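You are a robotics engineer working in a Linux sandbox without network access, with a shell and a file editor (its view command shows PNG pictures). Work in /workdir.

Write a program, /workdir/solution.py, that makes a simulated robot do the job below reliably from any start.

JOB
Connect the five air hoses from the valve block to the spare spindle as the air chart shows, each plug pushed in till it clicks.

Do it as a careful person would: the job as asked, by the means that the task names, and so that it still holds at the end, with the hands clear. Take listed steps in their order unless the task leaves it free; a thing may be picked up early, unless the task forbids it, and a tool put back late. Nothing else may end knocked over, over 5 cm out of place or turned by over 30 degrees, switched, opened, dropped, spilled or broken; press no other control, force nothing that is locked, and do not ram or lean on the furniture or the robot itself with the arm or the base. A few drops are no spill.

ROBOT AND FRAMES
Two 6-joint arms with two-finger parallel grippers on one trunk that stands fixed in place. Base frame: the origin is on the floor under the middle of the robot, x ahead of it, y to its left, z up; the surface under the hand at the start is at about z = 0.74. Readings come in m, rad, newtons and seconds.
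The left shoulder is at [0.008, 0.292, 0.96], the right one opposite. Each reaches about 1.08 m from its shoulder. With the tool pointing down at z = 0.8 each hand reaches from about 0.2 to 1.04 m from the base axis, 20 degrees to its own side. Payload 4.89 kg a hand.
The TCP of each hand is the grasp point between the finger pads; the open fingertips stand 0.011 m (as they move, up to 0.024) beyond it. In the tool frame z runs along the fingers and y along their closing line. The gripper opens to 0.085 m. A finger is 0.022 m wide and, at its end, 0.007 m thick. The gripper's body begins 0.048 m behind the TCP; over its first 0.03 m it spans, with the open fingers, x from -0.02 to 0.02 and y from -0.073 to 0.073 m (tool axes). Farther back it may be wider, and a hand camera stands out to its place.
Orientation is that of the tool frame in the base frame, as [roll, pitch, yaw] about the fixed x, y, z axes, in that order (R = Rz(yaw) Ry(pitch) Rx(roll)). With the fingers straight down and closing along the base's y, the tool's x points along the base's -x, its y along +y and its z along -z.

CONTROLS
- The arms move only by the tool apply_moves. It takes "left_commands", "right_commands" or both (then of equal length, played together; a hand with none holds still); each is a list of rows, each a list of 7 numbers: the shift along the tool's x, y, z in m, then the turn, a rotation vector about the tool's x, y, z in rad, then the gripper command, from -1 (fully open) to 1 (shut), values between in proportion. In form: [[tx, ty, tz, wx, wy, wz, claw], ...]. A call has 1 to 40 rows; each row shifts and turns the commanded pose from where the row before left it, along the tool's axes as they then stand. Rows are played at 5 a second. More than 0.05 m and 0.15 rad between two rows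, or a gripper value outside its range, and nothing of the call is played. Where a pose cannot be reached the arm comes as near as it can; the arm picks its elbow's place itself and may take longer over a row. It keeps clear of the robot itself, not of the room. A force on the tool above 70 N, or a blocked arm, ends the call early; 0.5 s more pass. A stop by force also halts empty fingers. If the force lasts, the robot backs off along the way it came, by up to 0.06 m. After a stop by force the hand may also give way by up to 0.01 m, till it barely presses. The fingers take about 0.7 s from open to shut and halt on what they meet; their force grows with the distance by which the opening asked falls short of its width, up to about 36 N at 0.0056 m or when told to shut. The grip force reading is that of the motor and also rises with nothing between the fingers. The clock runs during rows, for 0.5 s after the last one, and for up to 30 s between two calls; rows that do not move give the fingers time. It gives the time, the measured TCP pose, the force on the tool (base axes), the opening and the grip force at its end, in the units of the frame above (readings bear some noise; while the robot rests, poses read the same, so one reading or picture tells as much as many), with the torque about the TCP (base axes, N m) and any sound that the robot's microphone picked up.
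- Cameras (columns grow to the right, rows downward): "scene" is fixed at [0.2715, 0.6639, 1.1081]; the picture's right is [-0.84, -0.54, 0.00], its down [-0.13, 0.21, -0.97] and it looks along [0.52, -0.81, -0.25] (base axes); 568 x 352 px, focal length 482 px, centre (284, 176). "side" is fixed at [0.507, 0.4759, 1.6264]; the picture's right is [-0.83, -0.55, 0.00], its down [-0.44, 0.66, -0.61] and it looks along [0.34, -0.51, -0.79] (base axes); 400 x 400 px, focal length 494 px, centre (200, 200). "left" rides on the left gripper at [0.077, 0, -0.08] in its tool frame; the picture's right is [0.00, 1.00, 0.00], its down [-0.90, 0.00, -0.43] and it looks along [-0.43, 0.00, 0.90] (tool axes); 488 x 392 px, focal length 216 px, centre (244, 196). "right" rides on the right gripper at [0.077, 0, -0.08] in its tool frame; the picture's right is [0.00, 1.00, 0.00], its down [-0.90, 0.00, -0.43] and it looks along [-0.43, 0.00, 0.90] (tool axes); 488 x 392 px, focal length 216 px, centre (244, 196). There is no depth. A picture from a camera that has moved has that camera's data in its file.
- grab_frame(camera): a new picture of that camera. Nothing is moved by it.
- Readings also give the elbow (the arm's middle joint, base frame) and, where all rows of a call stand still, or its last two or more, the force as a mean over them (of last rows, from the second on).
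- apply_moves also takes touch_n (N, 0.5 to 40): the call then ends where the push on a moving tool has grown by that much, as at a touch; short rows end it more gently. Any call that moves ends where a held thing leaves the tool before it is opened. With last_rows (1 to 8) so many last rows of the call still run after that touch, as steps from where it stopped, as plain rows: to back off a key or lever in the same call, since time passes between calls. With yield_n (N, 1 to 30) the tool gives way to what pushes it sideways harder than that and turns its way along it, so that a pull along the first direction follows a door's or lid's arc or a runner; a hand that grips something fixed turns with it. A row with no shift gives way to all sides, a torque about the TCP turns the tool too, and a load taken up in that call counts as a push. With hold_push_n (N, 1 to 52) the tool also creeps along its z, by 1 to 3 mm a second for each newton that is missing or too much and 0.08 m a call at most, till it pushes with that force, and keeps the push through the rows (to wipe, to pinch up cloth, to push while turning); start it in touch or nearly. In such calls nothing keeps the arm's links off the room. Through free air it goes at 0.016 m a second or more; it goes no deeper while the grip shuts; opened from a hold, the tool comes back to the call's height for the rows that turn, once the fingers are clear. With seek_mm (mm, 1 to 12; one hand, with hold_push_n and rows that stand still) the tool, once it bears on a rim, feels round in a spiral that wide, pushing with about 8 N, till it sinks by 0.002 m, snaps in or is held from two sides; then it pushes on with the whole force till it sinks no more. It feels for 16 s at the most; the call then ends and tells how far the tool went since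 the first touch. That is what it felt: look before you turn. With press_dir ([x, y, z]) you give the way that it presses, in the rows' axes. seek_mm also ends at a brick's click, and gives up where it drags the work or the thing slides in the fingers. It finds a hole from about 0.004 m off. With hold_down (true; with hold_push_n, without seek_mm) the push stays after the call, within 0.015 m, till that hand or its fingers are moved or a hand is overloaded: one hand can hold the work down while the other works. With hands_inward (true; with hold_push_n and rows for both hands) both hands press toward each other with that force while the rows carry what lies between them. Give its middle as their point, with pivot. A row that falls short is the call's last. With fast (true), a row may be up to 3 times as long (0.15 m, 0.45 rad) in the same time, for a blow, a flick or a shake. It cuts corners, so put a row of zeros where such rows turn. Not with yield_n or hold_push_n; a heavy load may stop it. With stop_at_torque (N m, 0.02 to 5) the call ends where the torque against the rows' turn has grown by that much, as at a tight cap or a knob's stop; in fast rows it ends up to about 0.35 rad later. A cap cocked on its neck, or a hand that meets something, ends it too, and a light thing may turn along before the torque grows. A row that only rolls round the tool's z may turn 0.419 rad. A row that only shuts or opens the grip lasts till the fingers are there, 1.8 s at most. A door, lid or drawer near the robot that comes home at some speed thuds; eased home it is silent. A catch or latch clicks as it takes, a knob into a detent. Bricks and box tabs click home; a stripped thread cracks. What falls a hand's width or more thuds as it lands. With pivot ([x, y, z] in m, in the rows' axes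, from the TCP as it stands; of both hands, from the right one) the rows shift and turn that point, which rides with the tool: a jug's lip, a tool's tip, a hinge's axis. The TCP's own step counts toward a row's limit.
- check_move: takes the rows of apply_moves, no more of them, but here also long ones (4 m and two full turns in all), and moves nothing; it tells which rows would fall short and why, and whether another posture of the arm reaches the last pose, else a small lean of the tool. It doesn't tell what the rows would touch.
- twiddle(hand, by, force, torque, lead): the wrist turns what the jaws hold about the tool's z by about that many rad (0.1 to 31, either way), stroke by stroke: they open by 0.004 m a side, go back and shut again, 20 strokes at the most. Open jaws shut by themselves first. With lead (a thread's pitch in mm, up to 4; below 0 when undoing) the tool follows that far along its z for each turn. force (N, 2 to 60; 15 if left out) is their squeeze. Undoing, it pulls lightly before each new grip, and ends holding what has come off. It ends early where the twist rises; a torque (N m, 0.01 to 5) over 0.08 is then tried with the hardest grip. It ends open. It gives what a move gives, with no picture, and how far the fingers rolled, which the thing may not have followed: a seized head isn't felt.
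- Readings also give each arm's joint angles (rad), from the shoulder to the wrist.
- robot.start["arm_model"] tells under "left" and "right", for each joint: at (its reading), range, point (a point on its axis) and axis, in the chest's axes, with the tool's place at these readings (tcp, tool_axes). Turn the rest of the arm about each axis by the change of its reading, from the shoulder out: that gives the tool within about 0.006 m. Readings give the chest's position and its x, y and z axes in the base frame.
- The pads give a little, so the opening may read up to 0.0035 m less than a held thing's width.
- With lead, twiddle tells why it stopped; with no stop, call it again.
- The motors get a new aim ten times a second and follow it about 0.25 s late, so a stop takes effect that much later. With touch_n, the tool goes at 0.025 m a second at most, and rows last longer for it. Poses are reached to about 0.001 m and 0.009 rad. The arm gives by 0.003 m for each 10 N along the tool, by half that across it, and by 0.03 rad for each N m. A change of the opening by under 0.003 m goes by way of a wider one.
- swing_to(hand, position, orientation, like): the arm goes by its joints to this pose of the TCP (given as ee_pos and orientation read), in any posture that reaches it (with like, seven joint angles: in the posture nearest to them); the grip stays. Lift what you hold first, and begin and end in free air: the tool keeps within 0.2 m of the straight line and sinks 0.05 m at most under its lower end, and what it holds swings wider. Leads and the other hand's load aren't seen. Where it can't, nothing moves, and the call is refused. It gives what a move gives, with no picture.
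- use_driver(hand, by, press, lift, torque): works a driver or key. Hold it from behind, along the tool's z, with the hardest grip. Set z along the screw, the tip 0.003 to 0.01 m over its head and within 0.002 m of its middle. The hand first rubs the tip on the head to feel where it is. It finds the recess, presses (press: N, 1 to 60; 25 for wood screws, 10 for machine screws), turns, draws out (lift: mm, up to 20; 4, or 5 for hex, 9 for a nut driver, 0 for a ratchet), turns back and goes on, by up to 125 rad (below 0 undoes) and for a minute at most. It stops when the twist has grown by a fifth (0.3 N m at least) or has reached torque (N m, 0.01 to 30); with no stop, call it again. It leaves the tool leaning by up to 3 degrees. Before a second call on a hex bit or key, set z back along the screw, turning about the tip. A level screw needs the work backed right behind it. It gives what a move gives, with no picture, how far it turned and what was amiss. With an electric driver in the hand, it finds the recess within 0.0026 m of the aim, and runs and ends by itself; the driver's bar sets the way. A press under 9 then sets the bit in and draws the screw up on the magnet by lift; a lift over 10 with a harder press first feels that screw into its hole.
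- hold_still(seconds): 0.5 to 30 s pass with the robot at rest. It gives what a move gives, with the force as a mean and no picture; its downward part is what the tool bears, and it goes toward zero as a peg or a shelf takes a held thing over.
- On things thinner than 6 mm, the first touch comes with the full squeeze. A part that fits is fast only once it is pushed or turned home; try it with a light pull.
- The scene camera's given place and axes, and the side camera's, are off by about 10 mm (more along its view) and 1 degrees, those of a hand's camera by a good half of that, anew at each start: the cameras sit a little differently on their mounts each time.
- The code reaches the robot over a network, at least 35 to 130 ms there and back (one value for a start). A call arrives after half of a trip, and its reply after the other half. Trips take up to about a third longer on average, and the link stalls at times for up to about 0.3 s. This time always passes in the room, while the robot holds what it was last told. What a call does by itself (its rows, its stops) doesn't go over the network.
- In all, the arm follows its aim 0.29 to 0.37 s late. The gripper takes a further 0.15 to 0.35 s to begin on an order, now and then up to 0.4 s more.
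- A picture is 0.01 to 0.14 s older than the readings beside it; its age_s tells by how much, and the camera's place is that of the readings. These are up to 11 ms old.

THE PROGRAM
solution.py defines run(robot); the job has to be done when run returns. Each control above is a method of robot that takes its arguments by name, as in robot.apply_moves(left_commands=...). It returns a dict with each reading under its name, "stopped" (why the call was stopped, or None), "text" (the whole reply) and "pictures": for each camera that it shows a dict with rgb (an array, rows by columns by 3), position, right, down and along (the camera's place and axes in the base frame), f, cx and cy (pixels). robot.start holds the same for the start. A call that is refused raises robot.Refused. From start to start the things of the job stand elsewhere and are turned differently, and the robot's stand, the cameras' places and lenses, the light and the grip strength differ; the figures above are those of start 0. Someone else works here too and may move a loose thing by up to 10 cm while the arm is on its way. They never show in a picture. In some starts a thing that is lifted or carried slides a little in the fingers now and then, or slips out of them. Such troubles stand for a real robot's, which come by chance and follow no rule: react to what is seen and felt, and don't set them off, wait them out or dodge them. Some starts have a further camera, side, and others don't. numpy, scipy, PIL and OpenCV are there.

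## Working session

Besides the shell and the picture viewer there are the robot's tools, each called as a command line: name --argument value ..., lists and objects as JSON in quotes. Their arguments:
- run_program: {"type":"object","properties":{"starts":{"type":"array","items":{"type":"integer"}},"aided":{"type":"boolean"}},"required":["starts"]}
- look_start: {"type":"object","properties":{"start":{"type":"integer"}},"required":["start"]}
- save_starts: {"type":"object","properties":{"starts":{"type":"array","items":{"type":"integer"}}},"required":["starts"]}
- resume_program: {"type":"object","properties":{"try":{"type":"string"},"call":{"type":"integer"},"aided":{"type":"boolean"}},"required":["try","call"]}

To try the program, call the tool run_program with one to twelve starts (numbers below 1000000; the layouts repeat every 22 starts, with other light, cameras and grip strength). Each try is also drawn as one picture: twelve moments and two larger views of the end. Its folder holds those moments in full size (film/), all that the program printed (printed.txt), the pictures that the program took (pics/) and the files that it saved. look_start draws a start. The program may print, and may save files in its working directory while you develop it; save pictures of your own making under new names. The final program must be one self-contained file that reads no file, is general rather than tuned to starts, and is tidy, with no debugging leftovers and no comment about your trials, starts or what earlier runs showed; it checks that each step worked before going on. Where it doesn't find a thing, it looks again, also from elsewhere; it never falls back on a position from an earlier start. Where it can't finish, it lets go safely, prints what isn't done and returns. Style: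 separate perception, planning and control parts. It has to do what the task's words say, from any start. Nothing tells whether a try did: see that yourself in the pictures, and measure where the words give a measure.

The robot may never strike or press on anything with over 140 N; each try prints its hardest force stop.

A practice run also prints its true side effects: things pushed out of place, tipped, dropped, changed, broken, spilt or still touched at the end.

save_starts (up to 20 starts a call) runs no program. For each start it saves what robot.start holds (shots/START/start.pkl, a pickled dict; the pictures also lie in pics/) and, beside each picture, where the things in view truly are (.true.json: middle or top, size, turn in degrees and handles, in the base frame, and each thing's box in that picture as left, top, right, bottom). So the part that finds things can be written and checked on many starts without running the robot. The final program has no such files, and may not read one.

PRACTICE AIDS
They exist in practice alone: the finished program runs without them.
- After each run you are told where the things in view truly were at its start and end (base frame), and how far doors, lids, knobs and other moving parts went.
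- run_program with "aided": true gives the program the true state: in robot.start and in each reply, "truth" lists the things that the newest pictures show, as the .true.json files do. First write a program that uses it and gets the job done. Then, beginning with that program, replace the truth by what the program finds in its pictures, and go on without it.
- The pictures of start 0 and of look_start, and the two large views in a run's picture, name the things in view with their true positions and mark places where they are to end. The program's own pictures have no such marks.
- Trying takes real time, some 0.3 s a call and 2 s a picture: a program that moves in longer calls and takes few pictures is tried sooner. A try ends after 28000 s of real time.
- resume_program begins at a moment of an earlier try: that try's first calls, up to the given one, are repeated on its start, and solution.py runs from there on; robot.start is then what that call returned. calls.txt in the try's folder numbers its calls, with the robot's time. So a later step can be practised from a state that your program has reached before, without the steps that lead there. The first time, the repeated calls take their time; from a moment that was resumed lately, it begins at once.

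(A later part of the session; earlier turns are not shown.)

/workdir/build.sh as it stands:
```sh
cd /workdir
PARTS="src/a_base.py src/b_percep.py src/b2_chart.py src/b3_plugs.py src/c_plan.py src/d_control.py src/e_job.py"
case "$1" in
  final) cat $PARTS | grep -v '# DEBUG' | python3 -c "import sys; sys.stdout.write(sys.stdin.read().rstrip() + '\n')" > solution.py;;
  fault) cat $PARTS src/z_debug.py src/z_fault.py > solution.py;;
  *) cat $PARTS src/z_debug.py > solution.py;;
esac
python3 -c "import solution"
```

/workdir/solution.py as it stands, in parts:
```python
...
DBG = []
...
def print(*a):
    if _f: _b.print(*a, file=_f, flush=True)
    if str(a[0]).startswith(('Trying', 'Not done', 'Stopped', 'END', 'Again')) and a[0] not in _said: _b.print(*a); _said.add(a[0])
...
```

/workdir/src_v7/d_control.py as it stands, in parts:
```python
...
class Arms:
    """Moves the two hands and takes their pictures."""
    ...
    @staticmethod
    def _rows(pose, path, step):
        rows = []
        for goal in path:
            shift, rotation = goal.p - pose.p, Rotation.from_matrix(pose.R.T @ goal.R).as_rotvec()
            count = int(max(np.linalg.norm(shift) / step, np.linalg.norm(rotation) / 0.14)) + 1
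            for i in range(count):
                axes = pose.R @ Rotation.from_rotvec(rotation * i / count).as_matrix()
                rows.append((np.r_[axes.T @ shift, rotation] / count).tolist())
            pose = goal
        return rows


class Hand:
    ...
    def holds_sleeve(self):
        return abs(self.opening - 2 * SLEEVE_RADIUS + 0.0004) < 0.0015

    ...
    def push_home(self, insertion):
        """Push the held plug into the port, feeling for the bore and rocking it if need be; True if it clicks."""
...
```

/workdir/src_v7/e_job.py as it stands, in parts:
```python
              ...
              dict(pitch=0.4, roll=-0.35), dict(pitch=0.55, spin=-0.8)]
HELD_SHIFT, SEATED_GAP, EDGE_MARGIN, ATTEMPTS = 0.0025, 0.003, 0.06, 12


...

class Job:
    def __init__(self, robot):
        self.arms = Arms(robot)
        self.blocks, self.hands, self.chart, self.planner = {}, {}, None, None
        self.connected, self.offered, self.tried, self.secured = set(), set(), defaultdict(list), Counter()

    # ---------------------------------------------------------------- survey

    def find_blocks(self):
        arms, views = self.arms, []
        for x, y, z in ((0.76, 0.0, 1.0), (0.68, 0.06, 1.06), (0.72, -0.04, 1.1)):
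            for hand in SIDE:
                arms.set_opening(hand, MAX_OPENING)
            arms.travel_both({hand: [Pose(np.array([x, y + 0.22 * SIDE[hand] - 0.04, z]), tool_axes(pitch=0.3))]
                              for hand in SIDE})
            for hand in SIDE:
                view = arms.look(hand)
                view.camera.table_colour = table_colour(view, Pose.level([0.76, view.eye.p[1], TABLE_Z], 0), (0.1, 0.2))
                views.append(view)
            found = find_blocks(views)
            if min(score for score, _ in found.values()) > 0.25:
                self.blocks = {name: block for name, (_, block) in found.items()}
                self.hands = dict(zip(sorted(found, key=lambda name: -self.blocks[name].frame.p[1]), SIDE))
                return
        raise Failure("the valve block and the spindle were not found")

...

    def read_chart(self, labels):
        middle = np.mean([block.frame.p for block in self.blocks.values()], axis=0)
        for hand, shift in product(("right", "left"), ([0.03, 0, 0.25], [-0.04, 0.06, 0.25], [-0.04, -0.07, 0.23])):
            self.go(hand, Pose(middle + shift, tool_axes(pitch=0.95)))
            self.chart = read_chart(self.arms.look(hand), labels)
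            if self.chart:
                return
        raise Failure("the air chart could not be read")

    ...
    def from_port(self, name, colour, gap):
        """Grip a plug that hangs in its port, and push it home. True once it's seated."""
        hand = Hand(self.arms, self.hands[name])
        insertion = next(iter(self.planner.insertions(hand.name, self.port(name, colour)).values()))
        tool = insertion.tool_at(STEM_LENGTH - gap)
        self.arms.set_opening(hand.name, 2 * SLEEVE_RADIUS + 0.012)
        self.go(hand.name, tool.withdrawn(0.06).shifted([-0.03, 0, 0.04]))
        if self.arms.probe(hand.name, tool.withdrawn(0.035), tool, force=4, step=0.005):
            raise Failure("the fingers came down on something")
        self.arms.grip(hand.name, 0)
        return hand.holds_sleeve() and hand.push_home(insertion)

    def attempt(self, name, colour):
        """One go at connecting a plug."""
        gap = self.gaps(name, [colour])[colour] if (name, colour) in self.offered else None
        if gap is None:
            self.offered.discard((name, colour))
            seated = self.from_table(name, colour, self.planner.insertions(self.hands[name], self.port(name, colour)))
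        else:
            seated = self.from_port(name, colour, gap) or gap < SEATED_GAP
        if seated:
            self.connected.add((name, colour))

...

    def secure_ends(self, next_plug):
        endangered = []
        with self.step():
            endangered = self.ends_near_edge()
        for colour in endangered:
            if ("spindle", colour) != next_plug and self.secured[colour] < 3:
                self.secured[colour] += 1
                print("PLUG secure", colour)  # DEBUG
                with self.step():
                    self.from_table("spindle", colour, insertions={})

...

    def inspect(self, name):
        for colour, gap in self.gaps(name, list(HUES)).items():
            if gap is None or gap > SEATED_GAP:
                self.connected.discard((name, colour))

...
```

```bash
cd /workdir; python3 - <<'EOF'
def sub(path, old, new):
    s = open(path).read()
    assert s.count(old) == 1, (path, old, s.count(old))
    open(path, 'w').write(s.replace(old, new))
sub('src/e_job.py', '''        return hand.holds_sleeve() and hand.push_home(insertion)
''', '''        return hand.holds_sleeve() and (hand.push_home(insertion) or gap < SEATED_GAP)
''')
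sub('src/e_job.py', '''self.from_port(name, colour, gap) or gap < SEATED_GAP
''', '''self.from_port(name, colour, gap)
''')
sub('src/e_job.py', '''HELD_SHIFT, SEATED_GAP, EDGE_MARGIN, ATTEMPTS = 0.0025, 0.003, 0.06, 12
''', '''HELD_SHIFT = 0.0025  # how far a plug may have slid in the fingers
SEATED_GAP = 0.003  # how far a seated plug may seem to stand out of its port
EDGE_MARGIN = 0.06  # loose plugs nearer than this to the bench's edge are moved inward
ATTEMPTS = 12  # for each plug, between two inspections
''')
sub('src/e_job.py', '''class Job:
    def __init__(self, robot):
        self.arms = Arms(robot)
        self.blocks, self.hands, self.chart, self.planner = {}, {}, None, None
        self.connected, self.offered, self.tried, self.secured = set(), set(), defaultdict(list), Counter()
''', '''class Job:
    """The order of the work. A plug is known by the name of its block and its colour."""

    def __init__(self, robot):
        self.arms = Arms(robot)
        self.blocks, self.hands, self.chart, self.planner = {}, {}, None, None
        self.connected = set()
        self.offered = set()  # plugs that were brought to their port and may be in it
        self.tried = defaultdict(list)  # for each plug, the places where a grip was tried
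        self.secured = Counter()  # how often each hose was moved away from the edge
''')
sub('src/e_job.py', '''    def find_blocks(self):
        arms, views''', '''    def find_blocks(self):
        """Place both blocks roughly, and give each to the hand on its side."""
        arms, views''')
sub('src/e_job.py', '''    def read_chart(self, labels):
''', '''    def read_chart(self, labels):
        """Learn which port of each block takes which colour."""
''')
sub('src/e_job.py', '''    def secure_ends(self, next_plug):
''', '''    def secure_ends(self, next_plug):
        """Move loose ends away from the edge, except the one that is connected next."""
''')
sub('src/e_job.py', '''    def inspect(self, name):
''', '''    def inspect(self, name):
        """Look a block's plugs over; those that aren't home have to be done again."""
''')
sub('src/d_control.py', '''    def _rows(pose, path, step):
''', '''    def _rows(pose, path, step):
        """A path cut into shifts and turns along the tool's own axes."""
''')
EOF
sh build.sh final; python3 - <<'EOF'
import ast, re
src = open('/workdir/solution.py').read(); tree = ast.parse(src)
names = {}
for n in ast.walk(tree):
    if isinstance(n, (ast.FunctionDef, ast.ClassDef)): names[n.name] = n.lineno
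    elif isinstance(n, ast.alias): names[(n.asname or n.name).split('.')[0]] = 0
    elif isinstance(n, ast.Name) and isinstance(n.ctx, ast.Store): names[n.id] = n.lineno
    elif isinstance(n, ast.Attribute) and isinstance(n.ctx, ast.Store): names[n.attr] = n.lineno
loads = {n.id for n in ast.walk(tree) if isinstance(n, ast.Name) and isinstance(n.ctx, ast.Load)} | {n.attr for n in ast.walk(tree) if isinstance(n, ast.Attribute) and isinstance(n.ctx, ast.Load)}
print('never read:', [k for k in names if k not in loads])
for f in (n for n in ast.walk(tree) if isinstance(n, ast.FunctionDef)):
    ld = {n.id for n in ast.walk(f) if isinstance(n, ast.Name) and isinstance(n.ctx, ast.Load)}
    st = {n.id for n in ast.walk(f) if isinstance(n, ast.Name) and isinstance(n.ctx, ast.Store)} | {a.arg for a in f.args.args}
    if st - ld - {'_', 'self'}: print(f.name, f.lineno, st - ld - {'_', 'self'})
print([i + 1 for i, l in enumerate(src.splitlines()) if len(l) > 120], re.findall(r'DEBUG|DBG|truth|open\(|pickle', src))
print([l.strip() for l in src.splitlines() if 'print(' in l])
EOF
wc -l solution.py; sed -n '/^# The job/,$p' solution.py | head -150
```

```text
never read: ['__matmul__', '__init__', '_']
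[] []
['print(f"Trying again: {failure}.")', 'print(f"Stopped: {failure}.")', 'print(f"Not done: the {colour} hose is not connected to the {name}.")']
1316 solution.py
# The job
# ======================================================================================

PORT_VIEWS = [dict(pitch=0.85), dict(pitch=0.55, spin=0.8), dict(pitch=0.4, roll=0.35),
              dict(pitch=0.4, roll=-0.35), dict(pitch=0.55, spin=-0.8)]
HELD_SHIFT = 0.0025  # how far a plug may have slid in the fingers
SEATED_GAP = 0.003  # how far a seated plug may seem to stand out of its port
EDGE_MARGIN = 0.06  # loose plugs nearer than this to the bench's edge are moved inward
ATTEMPTS = 12  # for each plug, between two inspections


@contextmanager
def may_fail():
    """A step whose failure is told, and then made good by the steps after it."""
    try:
        yield
    except Failure as failure:
        print(f"Trying again: {failure}.")


class Job:
    """The order of the work. A plug is known by the name of its block and its colour."""

    def __init__(self, robot):
        self.arms = Arms(robot)
        self.blocks, self.hands, self.chart, self.planner = {}, {}, None, None
        self.connected = set()
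        self.offered = set()  # plugs that were brought to their port and may be in it
        self.tried = defaultdict(list)  # for each plug, the places where a grip was tried
        self.secured = Counter()  # how often each hose was moved away from the edge

    # ---------------------------------------------------------------- survey

    def find_blocks(self):
        """Place both blocks roughly, and give each to the hand on its side."""
        arms, views = self.arms, []
        for x, y, z in ((0.76, 0.0, 1.0), (0.68, 0.06, 1.06), (0.72, -0.04, 1.1)):
            for hand in SIDE:
                arms.set_opening(hand, MAX_OPENING)
            arms.travel_both({hand: [Pose(np.array([x, y + 0.22 * SIDE[hand] - 0.04, z]), tool_axes(pitch=0.3))]
                              for hand in SIDE})
            for hand in SIDE:
                view = arms.look(hand)
                view.camera.table_colour = table_colour(view, Pose.level([0.76, view.eye.p[1], TABLE_Z], 0), (0.1, 0.2))
                views.append(view)
            found = find_blocks(views)
            if min(score for score, _ in found.values()) > 0.25:
                self.blocks = {name: block for name, (_, block) in found.items()}
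                self.hands = dict(zip(sorted(found, key=lambda name: -self.blocks[name].frame.p[1]), SIDE))
                return
        raise Failure("the valve block and the spindle were not found")

    def measure_ports(self):
        """Fit both blocks and cameras; returns the lettering above the ports."""
        arms, views, labels, trusted = self.arms, {name: [] for name in self.blocks}, {}, {}
        for distance, above_axis in ((0.2, 0.2), (0.23, 0.1), (0.18, 0.3)):
            for lean in PORT_VIEWS:
                paths = {}
                for name, hand in self.hands.items():
                    row = self.blocks[name].frame
                    axes = tool_axes(row.heading, **lean)
                    paths[hand] = [arms.cameras[hand].tool_to_see(row.p, axes, distance, above_axis)]
                arms.travel_both(paths, settle=1)
                for name, hand in self.hands.items():
                    views[name].append(arms.look(hand))
            for name in self.blocks:
                self.blocks[name], trusted[name] = calibrate(views[name], self.blocks[name])
                labels[name] = port_labels(views[name][-len(PORT_VIEWS)], self.blocks[name])
            if all(trusted.values()):
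                return labels
        raise Failure("the ports could not be measured")

    def read_chart(self, labels):
        """Learn which port of each block takes which colour."""
        middle = np.mean([block.frame.p for block in self.blocks.values()], axis=0)
        for hand, shift in product(("right", "left"), ([0.03, 0, 0.25], [-0.04, 0.06, 0.25], [-0.04, -0.07, 0.23])):
            self.go(hand, Pose(middle + shift, tool_axes(pitch=0.95)))
            self.chart = read_chart(self.arms.look(hand), labels)
            if self.chart:
                return
        raise Failure("the air chart could not be read")

    # ---------------------------------------------------------------- getting about and looking

    def park_pose(self, hand):
        block = next(self.blocks[name] for name in self.hands if self.hands[name] == hand)
        return Pose(block.frame.at([-0.27, 0.17 * SIDE[hand], 0.27]), tool_axes())

    def park(self, hand):
        if np.linalg.norm(self.arms.pose(hand).p - self.park_pose(hand).p) > 0.02:
            self.arms.travel(hand, self.park_pose(hand))

    def go(self, hand, pose):
        """Bring one empty hand to a pose in free air, and the other out of its way."""
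        self.park(OTHER[hand])
        self.arms.travel(hand, pose, settle=1)

    def look_down(self, hand, point, distance):
        self.arms.set_opening(hand, MAX_OPENING)
        self.go(hand, self.planner.viewpoint(hand, self.arms.cameras[hand], point, distance))
        return self.arms.look(hand)

    def ground(self, view, middle, half_size, step, height):
        level = Pose.level([*middle[:2], self.blocks["valve"].table_z + height], 0)
        return Ground(view, self.blocks.values(), level, half_size, step)

    def port(self, name, colour):
        return self.blocks[name].port(self.chart[name][colour])

    def anchor(self, colour):
        """The middle of the hose's plug that is already seated, if one is."""
        return next((self.port(name, colour).at([-SLEEVE_HALF, 0, 0])
                     for name in self.blocks if (name, colour) in self.connected), None)

    def gaps(self, name, colours):
        """How far each of these plugs stands out of its port; None where it isn't in it."""
        hand, gaps = self.hands[name], dict.fromkeys(colours)
        for aside in (0.0, 0.06):
            view = self.look_down(hand, self.blocks[name].frame.at([-0.06, aside * SIDE[hand], 0]), 0.26)
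            for colour in colours:
                shift = sleeve_shift(view, colour, self.port(name, colour) @ Pose.level([-SLEEVE_HALF, 0, 0], 0))
                if shift is not None and (gaps[colour] is None or -shift < gaps[colour]):
                    gaps[colour] = -shift
            if all(gap is not None and gap < SEATED_GAP for gap in gaps.values()):
                break
        return gaps

    def find_plug(self, name, colour):
        """The hose's loose plug on this block's side, or else where the hose is lost to sight; with the ground."""
        hand, block, anchor = self.hands[name], self.blocks[name], self.anchor(colour)
        midline = np.mean([other.frame.p[1] for other in self.blocks.values()])

        def outward(plug):
            return SIDE[hand] * (plug.pose.p[1] - midline)

        def is_wanted(plug, view):
            if anchor is None:
                return outward(plug) > 0
            return np.linalg.norm(view.project(plug.pose.p) - view.project(anchor)) > 25

        def promise(plug):
            in_vain = sum(np.linalg.norm(place - plug.pose.p) < 0.045 for place in self.tried[name, colour])
            return plug.score - 0.2 * in_vain * plug.covered, outward(plug)

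        found = []
        for ahead, aside, distance in ((-0.15, 0.11, 0.35), (-0.15, -0.06, 0.33), (-0.25, 0.16, 0.3)):
            middle = block.frame.at([ahead, aside * SIDE[hand], -PORT_HEIGHT])
            view = self.look_down(hand, middle, distance)
            ground = self.ground(view, middle, (0.27, 0.38), 0.002, SLEEVE_RADIUS)
            plugs = [refine_plug(view, self.blocks.values(), colour, plug, 0.004) for plug in ground.plugs[colour][:4]]
```

```bash
cd /workdir; cp solution.py solution_final_v8.py; rm -rf src_v8; cp -r src src_v8; md5sum solution.py
```

```text
9b6967b56aab1c8e3f8754b271e7e3fb  solution.py
```

run_program --starts '[3301,3302,3303,3304,3305,3307,3308,3309,3312,3318,3319,3320]'

```text
start 3301: the program ran to its end; ended at 400 s after 215 calls; force stops 0; side effects: none; picture: runs/022_start3301/film.png
truly, at the start (base frame, m): green air hose middle [0.658, -0.201, 0.744]; green hose plug middle [0.624, 0.131, 0.748], turned 7.0 degrees; green hose plug middle [0.691, -0.533, 0.748], turned -175.0 degrees; blue air hose middle [0.804, -0.049, 0.744]; blue hose plug middle [0.759, 0.269, 0.748], turned -171.0 degrees; blue hose plug middle [0.85, -0.368, 0.748], turned 7.0 degrees; orange air hose middle [0.695, -0.027, 0.744]; orange hose plug middle [0.65, 0.304, 0.748], turned 9.0 degrees; orange hose plug middle [0.739, -0.357, 0.748], turned -173.0 degrees; red air hose middle [0.781, -0.13, 0.745]; red hose plug middle [0.845, 0.181, 0.748], turned 157.0 degrees; red hose plug middle [0.774, -0.45, 0.748], turned 4.0 degrees; yellow air hose middle [0.849, -0.021, 0.745]; yellow hose plug middle [0.869, 0.31, 0.748], turned 173.0 degrees; yellow hose plug middle [0.785, -0.344, 0.748], turned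 -26.0 degrees
truly, at the end (base frame, m): green air hose middle [0.702, -0.158, 0.762]; green hose plug middle [0.864, -0.019, 0.782], turned -90.0 degrees; green hose plug middle [0.864, -0.305, 0.782], turned -91.0 degrees; blue air hose middle [0.728, -0.051, 0.758]; blue hose plug middle [0.864, 0.143, 0.782], turned 133.0 degrees; blue hose plug middle [0.864, -0.251, 0.782], turned -88.0 degrees; orange air hose middle [0.703, -0.227, 0.759]; orange hose plug middle [0.864, -0.073, 0.782], turned -89.0 degrees; orange hose plug middle [0.864, -0.359, 0.782], turned -90.0 degrees; red air hose middle [0.711, -0.063, 0.759]; red hose plug middle [0.864, 0.089, 0.782], turned -77.0 degrees; red hose plug middle [0.864, -0.197, 0.782], turned -92.0 degrees; yellow air hose middle [0.734, -0.185, 0.759]; yellow hose plug middle [0.864, 0.035, 0.782], turned 88.0 degrees; yellow hose plug middle [0.864, -0.413, 0.782], turned -92.0 degrees

start 3302: the program ran to its end; ended at 477 s after 251 calls; force stops 0; side effects: none; picture: runs/022_start3302/film.png
truly, at the start (base frame, m): green air hose middle [0.635, -0.057, 0.744]; green hose plug middle [0.625, 0.277, 0.748], turned 3.0 degrees; green hose plug middle [0.643, -0.39, 0.748], turned -179.0 degrees; blue air hose middle [0.704, 0.03, 0.744]; blue hose plug middle [0.709, 0.352, 0.748], turned 178.0 degrees; blue hose plug middle [0.701, -0.291, 0.748], turned 0.0 degrees; orange air hose middle [0.736, -0.084, 0.744]; orange hose plug middle [0.735, 0.249, 0.748], turned 1.0 degrees; orange hose plug middle [0.735, -0.418, 0.748], turned 179.0 degrees; red air hose middle [0.821, 0.016, 0.744]; red hose plug middle [0.797, 0.334, 0.748], turned 178.0 degrees; red hose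 plug middle [0.855, -0.302, 0.748], turned -1.0 degrees; yellow air hose middle [0.842, -0.094, 0.746]; yellow hose plug middle [0.855, 0.237, 0.748], turned -172.0 degrees; yellow hose plug middle [0.827, -0.425, 0.748], turned 5.0 degrees
truly, at the end (base frame, m): green air hose middle [0.702, -0.11, 0.761]; green hose plug middle [0.864, 0.031, 0.782], turned -82.0 degrees; green hose plug middle [0.864, -0.255, 0.782], turned -94.0 degrees; blue air hose middle [0.726, -0.003, 0.764]; blue hose plug middle [0.864, 0.193, 0.782], turned -83.0 degrees; blue hose plug middle [0.864, -0.201, 0.782], turned -92.0 degrees; orange air hose middle [0.705, -0.191, 0.76]; orange hose plug middle [0.864, -0.023, 0.782], turned -89.0 degrees; orange hose plug middle [0.864, -0.309, 0.782], turned -89.0 degrees; red air hose middle [0.714, -0.012, 0.755]; red hose plug middle [0.864, 0.139, 0.782], turned 84.0 degrees; red hose plug middle [0.864, -0.147, 0.782], turned -102.0 degrees; yellow air hose middle [0.732, -0.133, 0.76]; yellow hose plug middle [0.864, 0.085, 0.782], turned 86.0 degrees; yellow hose plug middle [0.864, -0.363, 0.782], turned 106.0 degrees
Trying again: the red hose does not lie as it seemed to.

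start 3303: the program ran to its end; ended at 436 s after 228 calls; force stops 0; side effects: none; picture: runs/022_start3303/film.png
truly, at the start (base frame, m): green air hose middle [0.627, 0.015, 0.744]; green hose plug middle [0.623, 0.349, 0.748], turned 2.0 degrees; green hose plug middle [0.629, -0.318, 0.748], turned 180.0 degrees; blue air hose middle [0.685, -0.157, 0.744]; blue hose plug middle [0.699, 0.165, 0.748], turned 149.0 degrees; blue hose plug middle [0.672, -0.478, 0.748], turned 6.0 degrees; orange air hose middle [0.824, -0.184, 0.745]; orange hose plug middle [0.856, 0.146, 0.748], turned 3.0 degrees; orange hose plug middle [0.766, -0.511, 0.748], turned 174.0 degrees; red air hose middle [0.754, -0.023, 0.744]; red hose plug middle [0.732, 0.297, 0.748], turned 5.0 degrees; red hose plug middle [0.751, -0.343, 0.748], turned 171.0 degrees; yellow air hose middle [0.806, -0.095, 0.744]; yellow hose plug middle [0.811, 0.237, 0.748], turned 1.0 degrees; yellow hose plug middle [0.805, -0.428, 0.748], turned 174.0 degrees
truly, at the end (base frame, m): green air hose middle [0.702, -0.122, 0.761]; green hose plug middle [0.864, 0.031, 0.782], turned -88.0 degrees; green hose plug middle [0.864, -0.255, 0.782], turned -90.0 degrees; blue air hose middle [0.726, -0.002, 0.766]; blue hose plug middle [0.864, 0.193, 0.782], turned -81.0 degrees; blue hose plug middle [0.864, -0.201, 0.782], turned -91.0 degrees; orange air hose middle [0.705, -0.186, 0.757]; orange hose plug middle [0.864, -0.023, 0.782], turned -88.0 degrees; orange hose plug middle [0.864, -0.309, 0.782], turned -90.0 degrees; red air hose middle [0.71, -0.001, 0.758]; red hose plug middle [0.864, 0.139, 0.782], turned -82.0 degrees; red hose plug middle [0.865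, -0.147, 0.782], turned -90.0 degrees; yellow air hose middle [0.736, -0.14, 0.757]; yellow hose plug middle [0.864, 0.085, 0.782], turned 106.0 degrees; yellow hose plug middle [0.864, -0.363, 0.782], turned -92.0 degrees

start 3304: the program ran to its end; ended at 472 s after 267 calls; force stops 0; side effects: none; picture: runs/022_start3304/film.png
truly, at the start (base frame, m): green air hose middle [0.672, -0.134, 0.744]; green hose plug middle [0.633, 0.196, 0.748], turned 7.0 degrees; green hose plug middle [0.721, -0.463, 0.748], turned -175.0 degrees; blue air hose middle [0.673, 0.07, 0.745]; blue hose plug middle [0.654, 0.39, 0.748], turned -178.0 degrees; blue hose plug middle [0.656, -0.247, 0.748], turned -31.0 degrees; orange air hose middle [0.712, -0.019, 0.744]; orange hose plug middle [0.704, 0.315, 0.748], turned 2.0 degrees; orange hose plug middle [0.719, -0.352, 0.748], turned -180.0 degrees; red air hose middle [0.788, 0.072, 0.744]; red hose plug middle [0.828, 0.39, 0.748], turned 174.0 degrees; red hose plug middle [0.692, -0.229, 0.754], turned -13.0 degrees; yellow air hose middle [0.814, -0.06, 0.744]; yellow hose plug middle [0.864, 0.27, 0.748], turned -8.0 degrees; yellow hose plug middle [0.76, -0.389, 0.748], turned 169.0 degrees
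truly, at the end (base frame, m): green air hose middle [0.702, -0.06, 0.761]; green hose plug middle [0.864, 0.081, 0.782], turned -87.0 degrees; green hose plug middle [0.864, -0.205, 0.782], turned -100.0 degrees; blue air hose middle [0.726, 0.046, 0.763]; blue hose plug middle [0.864, 0.243, 0.782], turned 75.0 degrees; blue hose plug middle [0.864, -0.151, 0.782], turned -97.0 degrees; orange air hose middle [0.703, -0.131, 0.759]; orange hose plug middle [0.864, 0.027, 0.782], turned -87.0 degrees; orange hose plug middle [0.864, -0.259, 0.782], turned -93.0 degrees; red air hose middle [0.713, 0.037, 0.756]; red hose plug middle [0.864, 0.189, 0.782], turned 85.0 degrees; red hose plug middle [0.864, -0.097, 0.782], turned -96.0 degrees; yellow air hose middle [0.733, -0.085, 0.759]; yellow hose plug middle [0.864, 0.135, 0.782], turned 87.0 degrees; yellow hose plug middle [0.864, -0.313, 0.782], turned -82.0 degrees

start 3305: the program ran to its end; ended at 414 s after 231 calls; force stops 0; side effects: none; picture: runs/022_start3305/film.png
truly, at the start (base frame, m): green air hose middle [0.662, -0.16, 0.744]; green hose plug middle [0.642, 0.173, 0.748], turned 4.0 degrees; green hose plug middle [0.68, -0.493, 0.748], turned -178.0 degrees; blue air hose middle [0.681, -0.055, 0.744]; blue hose plug middle [0.675, 0.266, 0.748], turned -180.0 degrees; blue hose plug middle [0.689, -0.377, 0.748], turned 2.0 degrees; orange air hose middle [0.741, -0.054, 0.745]; orange hose plug middle [0.779, 0.276, 0.748], turned -15.0 degrees; orange hose plug middle [0.724, -0.387, 0.748], turned 177.0 degrees; red air hose middle [0.766, -0.133, 0.744]; red hose plug middle [0.791, 0.186, 0.748], turned 171.0 degrees; red hose plug middle [0.764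, -0.454, 0.748], turned -1.0 degrees; yellow air hose middle [0.779, 0.032, 0.745]; yellow hose plug middle [0.729, 0.362, 0.748], turned -174.0 degrees; yellow hose plug middle [0.818, -0.298, 0.748], turned 4.0 degrees
truly, at the end (base frame, m): green air hose middle [0.702, -0.108, 0.761]; green hose plug middle [0.864, 0.031, 0.782], turned -72.0 degrees; green hose plug middle [0.864, -0.255, 0.782], turned -88.0 degrees; blue air hose middle [0.726, -0.006, 0.763]; blue hose plug middle [0.864, 0.193, 0.782], turned -86.0 degrees; blue hose plug middle [0.864, -0.201, 0.782], turned -90.0 degrees; orange air hose middle [0.705, -0.188, 0.759]; orange hose plug middle [0.864, -0.023, 0.782], turned -89.0 degrees; orange hose plug middle [0.864, -0.309, 0.782], turned -90.0 degrees; red air hose middle [0.712, -0.013, 0.757]; red hose plug middle [0.864, 0.139, 0.782], turned 74.0 degrees; red hose plug middle [0.864, -0.147, 0.782], turned -92.0 degrees; yellow air hose middle [0.735, -0.136, 0.757]; yellow hose plug middle [0.864, 0.085, 0.782], turned 89.0 degrees; yellow hose plug middle [0.864, -0.363, 0.781], turned -103.0 degrees
Trying again: the blue plug has slid in the fingers.

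start 3307: the program ran to its end; ended at 493 s after 262 calls; force stops 0; side effects: none; picture: runs/022_start3307/film.png
truly, at the start (base frame, m): green air hose middle [0.638, -0.107, 0.744]; green hose plug middle [0.628, 0.226, 0.748], turned 7.0 degrees; green hose plug middle [0.632, -0.441, 0.748], turned 178.0 degrees; blue air hose middle [0.673, -0.09, 0.744]; blue hose plug middle [0.699, 0.229, 0.748], turned 173.0 degrees; blue hose plug middle [0.676, -0.411, 0.748], turned 0.0 degrees; orange air hose middle [0.855, -0.008, 0.744]; orange hose plug middle [0.851, 0.325, 0.748], turned 1.0 degrees; orange hose plug middle [0.856, -0.342, 0.748], turned 180.0 degrees; red air hose middle [0.709, -0.002, 0.746]; red hose plug middle [0.646, 0.312, 0.748], turned -173.0 degrees; red hose plug middle [0.768, -0.317, 0.748], turned 7.0 degrees; yellow air hose middle [0.763, -0.089, 0.744]; yellow hose plug middle [0.768, 0.244, 0.748], turned 0.0 degrees; yellow hose plug middle [0.756, -0.423, 0.748], turned 178.0 degrees
truly, at the end (base frame, m): green air hose middle [0.705, -0.136, 0.763]; green hose plug middle [0.864, 0.031, 0.782], turned -85.0 degrees; green hose plug middle [0.864, -0.255, 0.782], turned -90.0 degrees; blue air hose middle [0.725, -0.003, 0.767]; blue hose plug middle [0.864, 0.193, 0.782], turned -74.0 degrees; blue hose plug middle [0.864, -0.201, 0.782], turned -87.0 degrees; orange air hose middle [0.704, -0.172, 0.758]; orange hose plug middle [0.864, -0.023, 0.782], turned -89.0 degrees; orange hose plug middle [0.864, -0.309, 0.782], turned -90.0 degrees; red air hose middle [0.709, 0.0, 0.759]; red hose plug middle [0.864, 0.139, 0.782], turned 89.0 degrees; red hose plug middle [0.864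, -0.147, 0.782], turned 89.0 degrees; yellow air hose middle [0.735, -0.137, 0.756]; yellow hose plug middle [0.864, 0.085, 0.782], turned -88.0 degrees; yellow hose plug middle [0.864, -0.363, 0.782], turned -91.0 degrees
Trying again: the fingers shut on nothing.
Trying again: the green hose does not lie as it seemed to.

start 3308: the program ran to its end; ended at 440 s after 245 calls; force stops 0; side effects: none; picture: runs/022_start3308/film.png
truly, at the start (base frame, m): green air hose middle [0.638, -0.069, 0.744]; green hose plug middle [0.643, 0.264, 0.748], turned 0.0 degrees; green hose plug middle [0.631, -0.403, 0.748], turned 178.0 degrees; blue air hose middle [0.68, -0.035, 0.744]; blue hose plug middle [0.689, 0.287, 0.748], turned 150.0 degrees; blue hose plug middle [0.67, -0.356, 0.748], turned 7.0 degrees; orange air hose middle [0.86, -0.202, 0.744]; orange hose plug middle [0.841, 0.131, 0.748], turned 0.0 degrees; orange hose plug middle [0.877, -0.534, 0.748], turned -178.0 degrees; red air hose middle [0.804, -0.101, 0.744]; red hose plug middle [0.756, 0.217, 0.748], turned 10.0 degrees; red hose plug middle [0.844, -0.419, 0.748], turned -177.0 degrees; yellow air hose middle [0.851, 0.014, 0.746]; yellow hose plug middle [0.891, 0.345, 0.748], turned -3.0 degrees; yellow hose plug middle [0.801, -0.316, 0.748], turned 172.0 degrees
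truly, at the end (base frame, m): green air hose middle [0.702, -0.114, 0.762]; green hose plug middle [0.864, 0.031, 0.782], turned -88.0 degrees; green hose plug middle [0.864, -0.255, 0.782], turned -88.0 degrees; blue air hose middle [0.726, -0.002, 0.765]; blue hose plug middle [0.864, 0.193, 0.782], turned -81.0 degrees; blue hose plug middle [0.864, -0.201, 0.781], turned -94.0 degrees; orange air hose middle [0.709, -0.189, 0.759]; orange hose plug middle [0.864, -0.023, 0.782], turned -88.0 degrees; orange hose plug middle [0.864, -0.309, 0.782], turned -89.0 degrees; red air hose middle [0.714, -0.023, 0.758]; red hose plug middle [0.864, 0.139, 0.782], turned 55.0 degrees; red hose plug middle [0.864, -0.147, 0.782], turned -94.0 degrees; yellow air hose middle [0.735, -0.127, 0.762]; yellow hose plug middle [0.864, 0.085, 0.782], turned 88.0 degrees; yellow hose plug middle [0.864, -0.363, 0.782], turned -91.0 degrees

start 3309: the program ran to its end; ended at 449 s after 247 calls; force stops 0; side effects: none; picture: runs/022_start3309/film.png
truly, at the start (base frame, m): green air hose middle [0.64, -0.13, 0.744]; green hose plug middle [0.645, 0.204, 0.748], turned 0.0 degrees; green hose plug middle [0.633, -0.463, 0.748], turned 178.0 degrees; blue air hose middle [0.707, 0.012, 0.745]; blue hose plug middle [0.73, 0.331, 0.748], turned 5.0 degrees; blue hose plug middle [0.675, -0.307, 0.748], turned 179.0 degrees; orange air hose middle [0.704, -0.042, 0.744]; orange hose plug middle [0.689, 0.289, 0.748], turned -4.0 degrees; orange hose plug middle [0.722, -0.372, 0.748], turned 175.0 degrees; red air hose middle [0.763, -0.046, 0.744]; red hose plug middle [0.769, 0.276, 0.748], turned 178.0 degrees; red hose plug middle [0.759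, -0.367, 0.748], turned 0.0 degrees; yellow air hose middle [0.841, 0.001, 0.744]; yellow hose plug middle [0.819, 0.334, 0.748], turned 5.0 degrees; yellow hose plug middle [0.862, -0.332, 0.748], turned -177.0 degrees
truly, at the end (base frame, m): green air hose middle [0.705, -0.137, 0.762]; green hose plug middle [0.864, 0.031, 0.782], turned -87.0 degrees; green hose plug middle [0.864, -0.255, 0.782], turned -91.0 degrees; blue air hose middle [0.726, -0.005, 0.767]; blue hose plug middle [0.864, 0.193, 0.782], turned 91.0 degrees; blue hose plug middle [0.864, -0.201, 0.782], turned 89.0 degrees; orange air hose middle [0.706, -0.143, 0.759]; orange hose plug middle [0.864, -0.023, 0.782], turned -90.0 degrees; orange hose plug middle [0.864, -0.309, 0.782], turned -90.0 degrees; red air hose middle [0.711, -0.012, 0.758]; red hose plug middle [0.864, 0.139, 0.782], turned 47.0 degrees; red hose plug middle [0.864, -0.147, 0.782], turned -87.0 degrees; yellow air hose middle [0.733, -0.138, 0.757]; yellow hose plug middle [0.864, 0.085, 0.782], turned -87.0 degrees; yellow hose plug middle [0.864, -0.363, 0.782], turned -91.0 degrees
Trying again: the blue hose does not lie as it seemed to.

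start 3312: the program ran to its end; ended at 403 s after 227 calls; force stops 0; side effects: none; picture: runs/022_start3312/film.png
truly, at the start (base frame, m): green air hose middle [0.715, -0.05, 0.744]; green hose plug middle [0.722, 0.283, 0.748], turned 0.0 degrees; green hose plug middle [0.707, -0.384, 0.748], turned 178.0 degrees; blue air hose middle [0.646, -0.103, 0.744]; blue hose plug middle [0.622, 0.217, 0.748], turned 156.0 degrees; blue hose plug middle [0.669, -0.424, 0.748], turned 13.0 degrees; orange air hose middle [0.781, -0.054, 0.745]; orange hose plug middle [0.774, 0.279, 0.748], turned -176.0 degrees; orange hose plug middle [0.802, -0.386, 0.748], turned -1.0 degrees; red air hose middle [0.803, -0.197, 0.746]; red hose plug middle [0.855, 0.12, 0.748], turned 171.0 degrees; red hose plug middle [0.762, -0.515, 0.748], turned -5.0 degrees; yellow air hose middle [0.791, -0.141, 0.745]; yellow hose plug middle [0.744, 0.184, 0.748], turned 175.0 degrees; yellow hose plug middle [0.864, -0.464, 0.748], turned 7.0 degrees
truly, at the end (base frame, m): green air hose middle [0.717, -0.126, 0.761]; green hose plug middle [0.864, -0.019, 0.782], turned -90.0 degrees; green hose plug middle [0.864, -0.305, 0.782], turned -91.0 degrees; blue air hose middle [0.727, -0.065, 0.761]; blue hose plug middle [0.864, 0.143, 0.782], turned -57.0 degrees; blue hose plug middle [0.864, -0.251, 0.782], turned -88.0 degrees; orange air hose middle [0.736, -0.152, 0.768]; orange hose plug middle [0.864, -0.073, 0.782], turned -91.0 degrees; orange hose plug middle [0.864, -0.359, 0.782], turned -90.0 degrees; red air hose middle [0.746, -0.111, 0.76]; red hose plug middle [0.864, 0.089, 0.782], turned 90.0 degrees; red hose plug middle [0.864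, -0.197, 0.782], turned 92.0 degrees; yellow air hose middle [0.74, -0.175, 0.757]; yellow hose plug middle [0.864, 0.035, 0.782], turned -83.0 degrees; yellow hose plug middle [0.864, -0.413, 0.782], turned -91.0 degrees

start 3318: the program ran to its end; ended at 815 s after 502 calls; force stops 0; side effects: none; picture: runs/022_start3318/film.png
truly, at the start (base frame, m): green air hose middle [0.667, 0.01, 0.744]; green hose plug middle [0.671, 0.344, 0.748], turned 0.0 degrees; green hose plug middle [0.661, -0.323, 0.748], turned 178.0 degrees; blue air hose middle [0.649, -0.107, 0.744]; blue hose plug middle [0.66, 0.215, 0.748], turned 177.0 degrees; blue hose plug middle [0.639, -0.428, 0.748], turned -1.0 degrees; orange air hose middle [0.746, -0.021, 0.744]; orange hose plug middle [0.746, 0.313, 0.748], turned 1.0 degrees; orange hose plug middle [0.744, -0.354, 0.748], turned 179.0 degrees; red air hose middle [0.763, -0.113, 0.744]; red hose plug middle [0.761, 0.208, 0.748], turned 180.0 degrees; red hose plug middle [0.768, -0.435, 0.748], turned 2.0 degrees; yellow air hose middle [0.824, -0.049, 0.744]; yellow hose plug middle [0.8, 0.284, 0.748], turned 5.0 degrees; yellow hose plug middle [0.846, -0.382, 0.748], turned -177.0 degrees
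truly, at the end (base frame, m): green air hose middle [0.692, 0.018, 0.759]; green hose plug middle [0.864, 0.031, 0.782], turned -90.0 degrees; green hose plug middle [0.782, -0.185, 0.751], turned -66.0 degrees; blue air hose middle [0.726, -0.005, 0.761]; blue hose plug middle [0.864, 0.193, 0.782], turned -85.0 degrees; blue hose plug middle [0.864, -0.201, 0.781], turned -94.0 degrees; orange air hose middle [0.703, -0.175, 0.758]; orange hose plug middle [0.864, -0.023, 0.782], turned -89.0 degrees; orange hose plug middle [0.864, -0.309, 0.782], turned -90.0 degrees; red air hose middle [0.714, -0.019, 0.756]; red hose plug middle [0.864, 0.139, 0.782], turned -72.0 degrees; red hose plug middle [0.864, -0.147, 0.781], turned -94.0 degrees; yellow air hose middle [0.734, -0.136, 0.757]; yellow hose plug middle [0.864, 0.085, 0.782], turned -87.0 degrees; yellow hose plug middle [0.864, -0.363, 0.782], turned -92.0 degrees
Trying again: the fingers came down on something.
Trying again: the fingers came down on something.
Trying again: the fingers came down on something.
Trying again: the fingers shut on nothing.
Trying again: the green hose can't be gripped as it lies.
Trying again: the green hose can't be gripped as it lies.
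Trying again: the green hose can't be gripped as it lies.
Trying again: the green hose can't be gripped as it lies.
Trying again: the fingers came down on something.
Trying again: the green hose can't be gripped as it lies.
Trying again: the green hose can't be gripped as it lies.
Trying again: the green hose can't be gripped as it lies.
Trying again: the green hose does not lie as it seemed to.
Trying again: the green hose can't be gripped as it lies.
Trying again: the green hose does not lie as it seemed to.
Trying again: the green hose can't be gripped as it lies.
Trying again: the green hose can't be gripped as it lies.
Trying again: the green hose can't be gripped as it lies.
Trying again: the green hose can't be gripped as it lies.
Trying again: the green hose can't be gripped as it lies.
Trying again: the green hose can't be gripped as it lies.
Trying again: the green hose can't be gripped as it lies.
Trying again: the green hose can't be gripped as it lies.
Trying again: the green hose can't be gripped as it lies.
Trying again: the green hose can't be gripped as it lies.
Trying again: the green hose can't be gripped as it lies.
Trying again: the green hose can't be gripped as it lies.
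Trying again: the green hose can't be gripped as it lies.
Trying again: the green hose can't be gripped as it lies.
Trying again: the green hose can't be gripped as it lies.
Trying again: the green hose does not lie as it seemed to.
Trying again: the green hose can't be gripped as it lies.
Trying again: the green hose can't be gripped as it lies.
Trying again: the green hose can't be gripped as it lies.
Trying again: the green hose can't be gripped as it lies.
Trying again: the green hose can't be gripped as it lies.
Trying again: the green hose can't be gripped as it lies.
Not done: the green hose is not connected to the spindle.

start 3319: the program ran to its end; ended at 384 s after 215 calls; force stops 0; side effects: none; picture: runs/022_start3319/film.png
truly, at the start (base frame, m): green air hose middle [0.644, -0.094, 0.744]; green hose plug middle [0.634, 0.239, 0.748], turned 2.0 degrees; green hose plug middle [0.652, -0.428, 0.748], turned -179.0 degrees; blue air hose middle [0.765, -0.033, 0.744]; blue hose plug middle [0.785, 0.288, 0.748], turned 18.0 degrees; blue hose plug middle [0.745, -0.354, 0.748], turned 32.0 degrees; orange air hose middle [0.833, -0.233, 0.744]; orange hose plug middle [0.789, 0.096, 0.748], turned -178.0 degrees; orange hose plug middle [0.857, -0.563, 0.748], turned -5.0 degrees; red air hose middle [0.817, -0.14, 0.746]; red hose plug middle [0.875, 0.176, 0.748], turned 177.0 degrees; red hose plug middle [0.766, -0.456, 0.748], turned -3.0 degrees; yellow air hose middle [0.859, -0.071, 0.747]; yellow hose plug middle [0.845, 0.259, 0.748], turned -178.0 degrees; yellow hose plug middle [0.806, -0.389, 0.748], turned -31.0 degrees
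truly, at the end (base frame, m): green air hose middle [0.702, -0.159, 0.761]; green hose plug middle [0.864, -0.019, 0.782], turned -91.0 degrees; green hose plug middle [0.864, -0.305, 0.782], turned -90.0 degrees; blue air hose middle [0.727, -0.06, 0.76]; blue hose plug middle [0.864, 0.143, 0.782], turned -79.0 degrees; blue hose plug middle [0.864, -0.251, 0.782], turned -91.0 degrees; orange air hose middle [0.774, -0.228, 0.762]; orange hose plug middle [0.864, -0.073, 0.782], turned -89.0 degrees; orange hose plug middle [0.864, -0.359, 0.782], turned -90.0 degrees; red air hose middle [0.71, -0.049, 0.759]; red hose plug middle [0.864, 0.089, 0.782], turned -74.0 degrees; red hose plug middle [0.864, -0.197, 0.782], turned -90.0 degrees; yellow air hose middle [0.737, -0.186, 0.759]; yellow hose plug middle [0.864, 0.035, 0.782], turned 90.0 degrees; yellow hose plug middle [0.864, -0.413, 0.782], turned 90.0 degrees

start 3320: the program ran to its end; ended at 499 s after 265 calls; force stops 0; side effects: none; picture: runs/022_start3320/film.png
truly, at the start (base frame, m): green air hose middle [0.701, 0.056, 0.745]; green hose plug middle [0.683, 0.388, 0.748], turned 180.0 degrees; green hose plug middle [0.717, -0.276, 0.748], turned -2.0 degrees; blue air hose middle [0.636, -0.007, 0.744]; blue hose plug middle [0.657, 0.314, 0.748], turned 44.0 degrees; blue hose plug middle [0.616, -0.328, 0.748], turned 14.0 degrees; orange air hose middle [0.697, -0.039, 0.744]; orange hose plug middle [0.74, 0.291, 0.748], turned -3.0 degrees; orange hose plug middle [0.662, -0.369, 0.748], turned -178.0 degrees; red air hose middle [0.813, 0.025, 0.744]; red hose plug middle [0.867, 0.342, 0.748], turned 170.0 degrees; red hose plug middle [0.761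, -0.293, 0.748], turned -9.0 degrees; yellow air hose middle [0.874, -0.13, 0.744]; yellow hose plug middle [0.858, 0.203, 0.748], turned 4.0 degrees; yellow hose plug middle [0.888, -0.463, 0.748], turned -178.0 degrees
truly, at the end (base frame, m): green air hose middle [0.703, -0.099, 0.764]; green hose plug middle [0.864, 0.031, 0.782], turned -90.0 degrees; green hose plug middle [0.864, -0.255, 0.782], turned -91.0 degrees; blue air hose middle [0.725, -0.006, 0.767]; blue hose plug middle [0.864, 0.193, 0.782], turned -89.0 degrees; blue hose plug middle [0.864, -0.201, 0.782], turned -90.0 degrees; orange air hose middle [0.703, -0.159, 0.76]; orange hose plug middle [0.864, -0.023, 0.782], turned -90.0 degrees; orange hose plug middle [0.864, -0.309, 0.782], turned -89.0 degrees; red air hose middle [0.71, -0.004, 0.758]; red hose plug middle [0.864, 0.139, 0.782], turned 76.0 degrees; red hose plug middle [0.864, -0.147, 0.782], turned -94.0 degrees; yellow air hose middle [0.734, -0.139, 0.757]; yellow hose plug middle [0.864, 0.085, 0.782], turned 89.0 degrees; yellow hose plug middle [0.865, -0.363, 0.782], turned -92.0 degrees
```

```bash
cd /workdir; ls runs/022_start3318 runs/022_start3318/film; ls runs/022_start3318/pics | wc -l; ls runs/022_start3318/pics | head -20; sed -n 150,260p runs/022_start3318/calls.txt | cut -c1-170
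```

```text
runs/022_start3318:
calls.txt
film
film.png
pics
printed.txt
solution.py

runs/022_start3318/film:
00_0s.png
01_36s.png
02_77s.png
03_104s.png
04_137s.png
05_199s.png
06_250s.png
07_361s.png
08_449s.png
09_560s.png
10_770s.png
11_815s.png
376
000_left.json
000_left.png
000_right.json
000_right.png
000_scene.json
000_scene.png
000_side.json
000_side.png
002_left.json
002_left.png
003_right.json
003_right.png
006_left.json
006_left.png
007_right.json
007_right.png
009_left.json
009_left.png
010_right.json
010_right.png
150 272.9 s apply_moves
151 274.1 s apply_moves
152 276.4 s apply_moves
153 278.9 s apply_moves
154 278.9 s grab_frame
155 280.9 s apply_moves
156 280.9 s grab_frame
157 285.3 s apply_moves
158 285.4 s grab_frame
159 287.6 s apply_moves
160 290.9 s apply_moves
161 291.8 s apply_moves
162 293.1 s apply_moves
163 294.7 s apply_moves
164 298.6 s apply_moves
165 298.7 s grab_frame
166 299.8 s apply_moves
167 302.2 s apply_moves
168 304.4 s apply_moves
169 305.7 s apply_moves
170 308.2 s apply_moves
171 310.4 s apply_moves
172 310.5 s grab_frame
173 312.5 s apply_moves
174 312.6 s grab_frame
175 315.0 s apply_moves
176 315.1 s grab_frame
177 318.0 s apply_moves
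178 318.0 s grab_frame
179 321.6 s apply_moves
180 321.7 s grab_frame
181 324.0 s apply_moves
182 326.8 s apply_moves
183 327.6 s apply_moves
184 330.3 s apply_moves
185 332.6 s apply_moves
186 332.6 s grab_frame
187 334.9 s apply_moves
188 335.0 s grab_frame
189 337.9 s apply_moves
190 338.0 s grab_frame
191 341.6 s apply_moves
192 341.7 s grab_frame
193 343.9 s apply_moves
194 346.5 s apply_moves
195 347.4 s apply_moves
196 350.1 s apply_moves
197 352.4 s apply_moves
198 352.4 s grab_frame
199 354.5 s apply_moves
200 354.5 s grab_frame
201 359.1 s apply_moves
202 359.2 s grab_frame
203 361.3 s apply_moves
204 364.5 s apply_moves
205 365.4 s apply_moves
206 366.7 s apply_moves
207 368.3 s apply_moves
208 372.0 s apply_moves
209 372.1 s grab_frame
210 373.2 s apply_moves
211 375.4 s apply_moves
212 377.6 s apply_moves
213 378.7 s apply_moves
214 381.2 s apply_moves
215 383.3 s apply_moves
216 383.3 s grab_frame
217 385.6 s apply_moves
218 385.6 s grab_frame
219 388.3 s apply_moves
220 388.4 s grab_frame
221 391.7 s apply_moves
222 391.8 s grab_frame
223 393.9 s apply_moves
224 396.6 s apply_moves
225 397.5 s apply_moves
226 400.1 s apply_moves
227 402.4 s apply_moves
228 402.4 s grab_frame
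229 404.4 s apply_moves
230 404.4 s grab_frame
231 407.8 s apply_moves
232 407.9 s grab_frame
233 409.8 s apply_moves
234 412.6 s apply_moves
235 413.5 s apply_moves
236 414.9 s apply_moves
237 416.6 s apply_moves
238 419.3 s apply_moves
239 421.6 s apply_moves
240 421.6 s grab_frame
241 425.2 s apply_moves
242 425.3 s grab_frame
243 427.2 s apply_moves
244 430.4 s apply_moves
245 431.3 s apply_moves
246 432.5 s apply_moves
247 437.1 s apply_moves
248 439.2 s apply_moves
249 440.5 s apply_moves
250 443.3 s apply_moves
251 445.6 s apply_moves
252 445.7 s grab_frame
253 448.9 s apply_moves
254 448.9 s grab_frame
255 451.0 s apply_moves
256 454.2 s apply_moves
257 455.1 s apply_moves
258 456.3 s apply_moves
259 458.0 s apply_moves
260 461.3 s apply_moves
```

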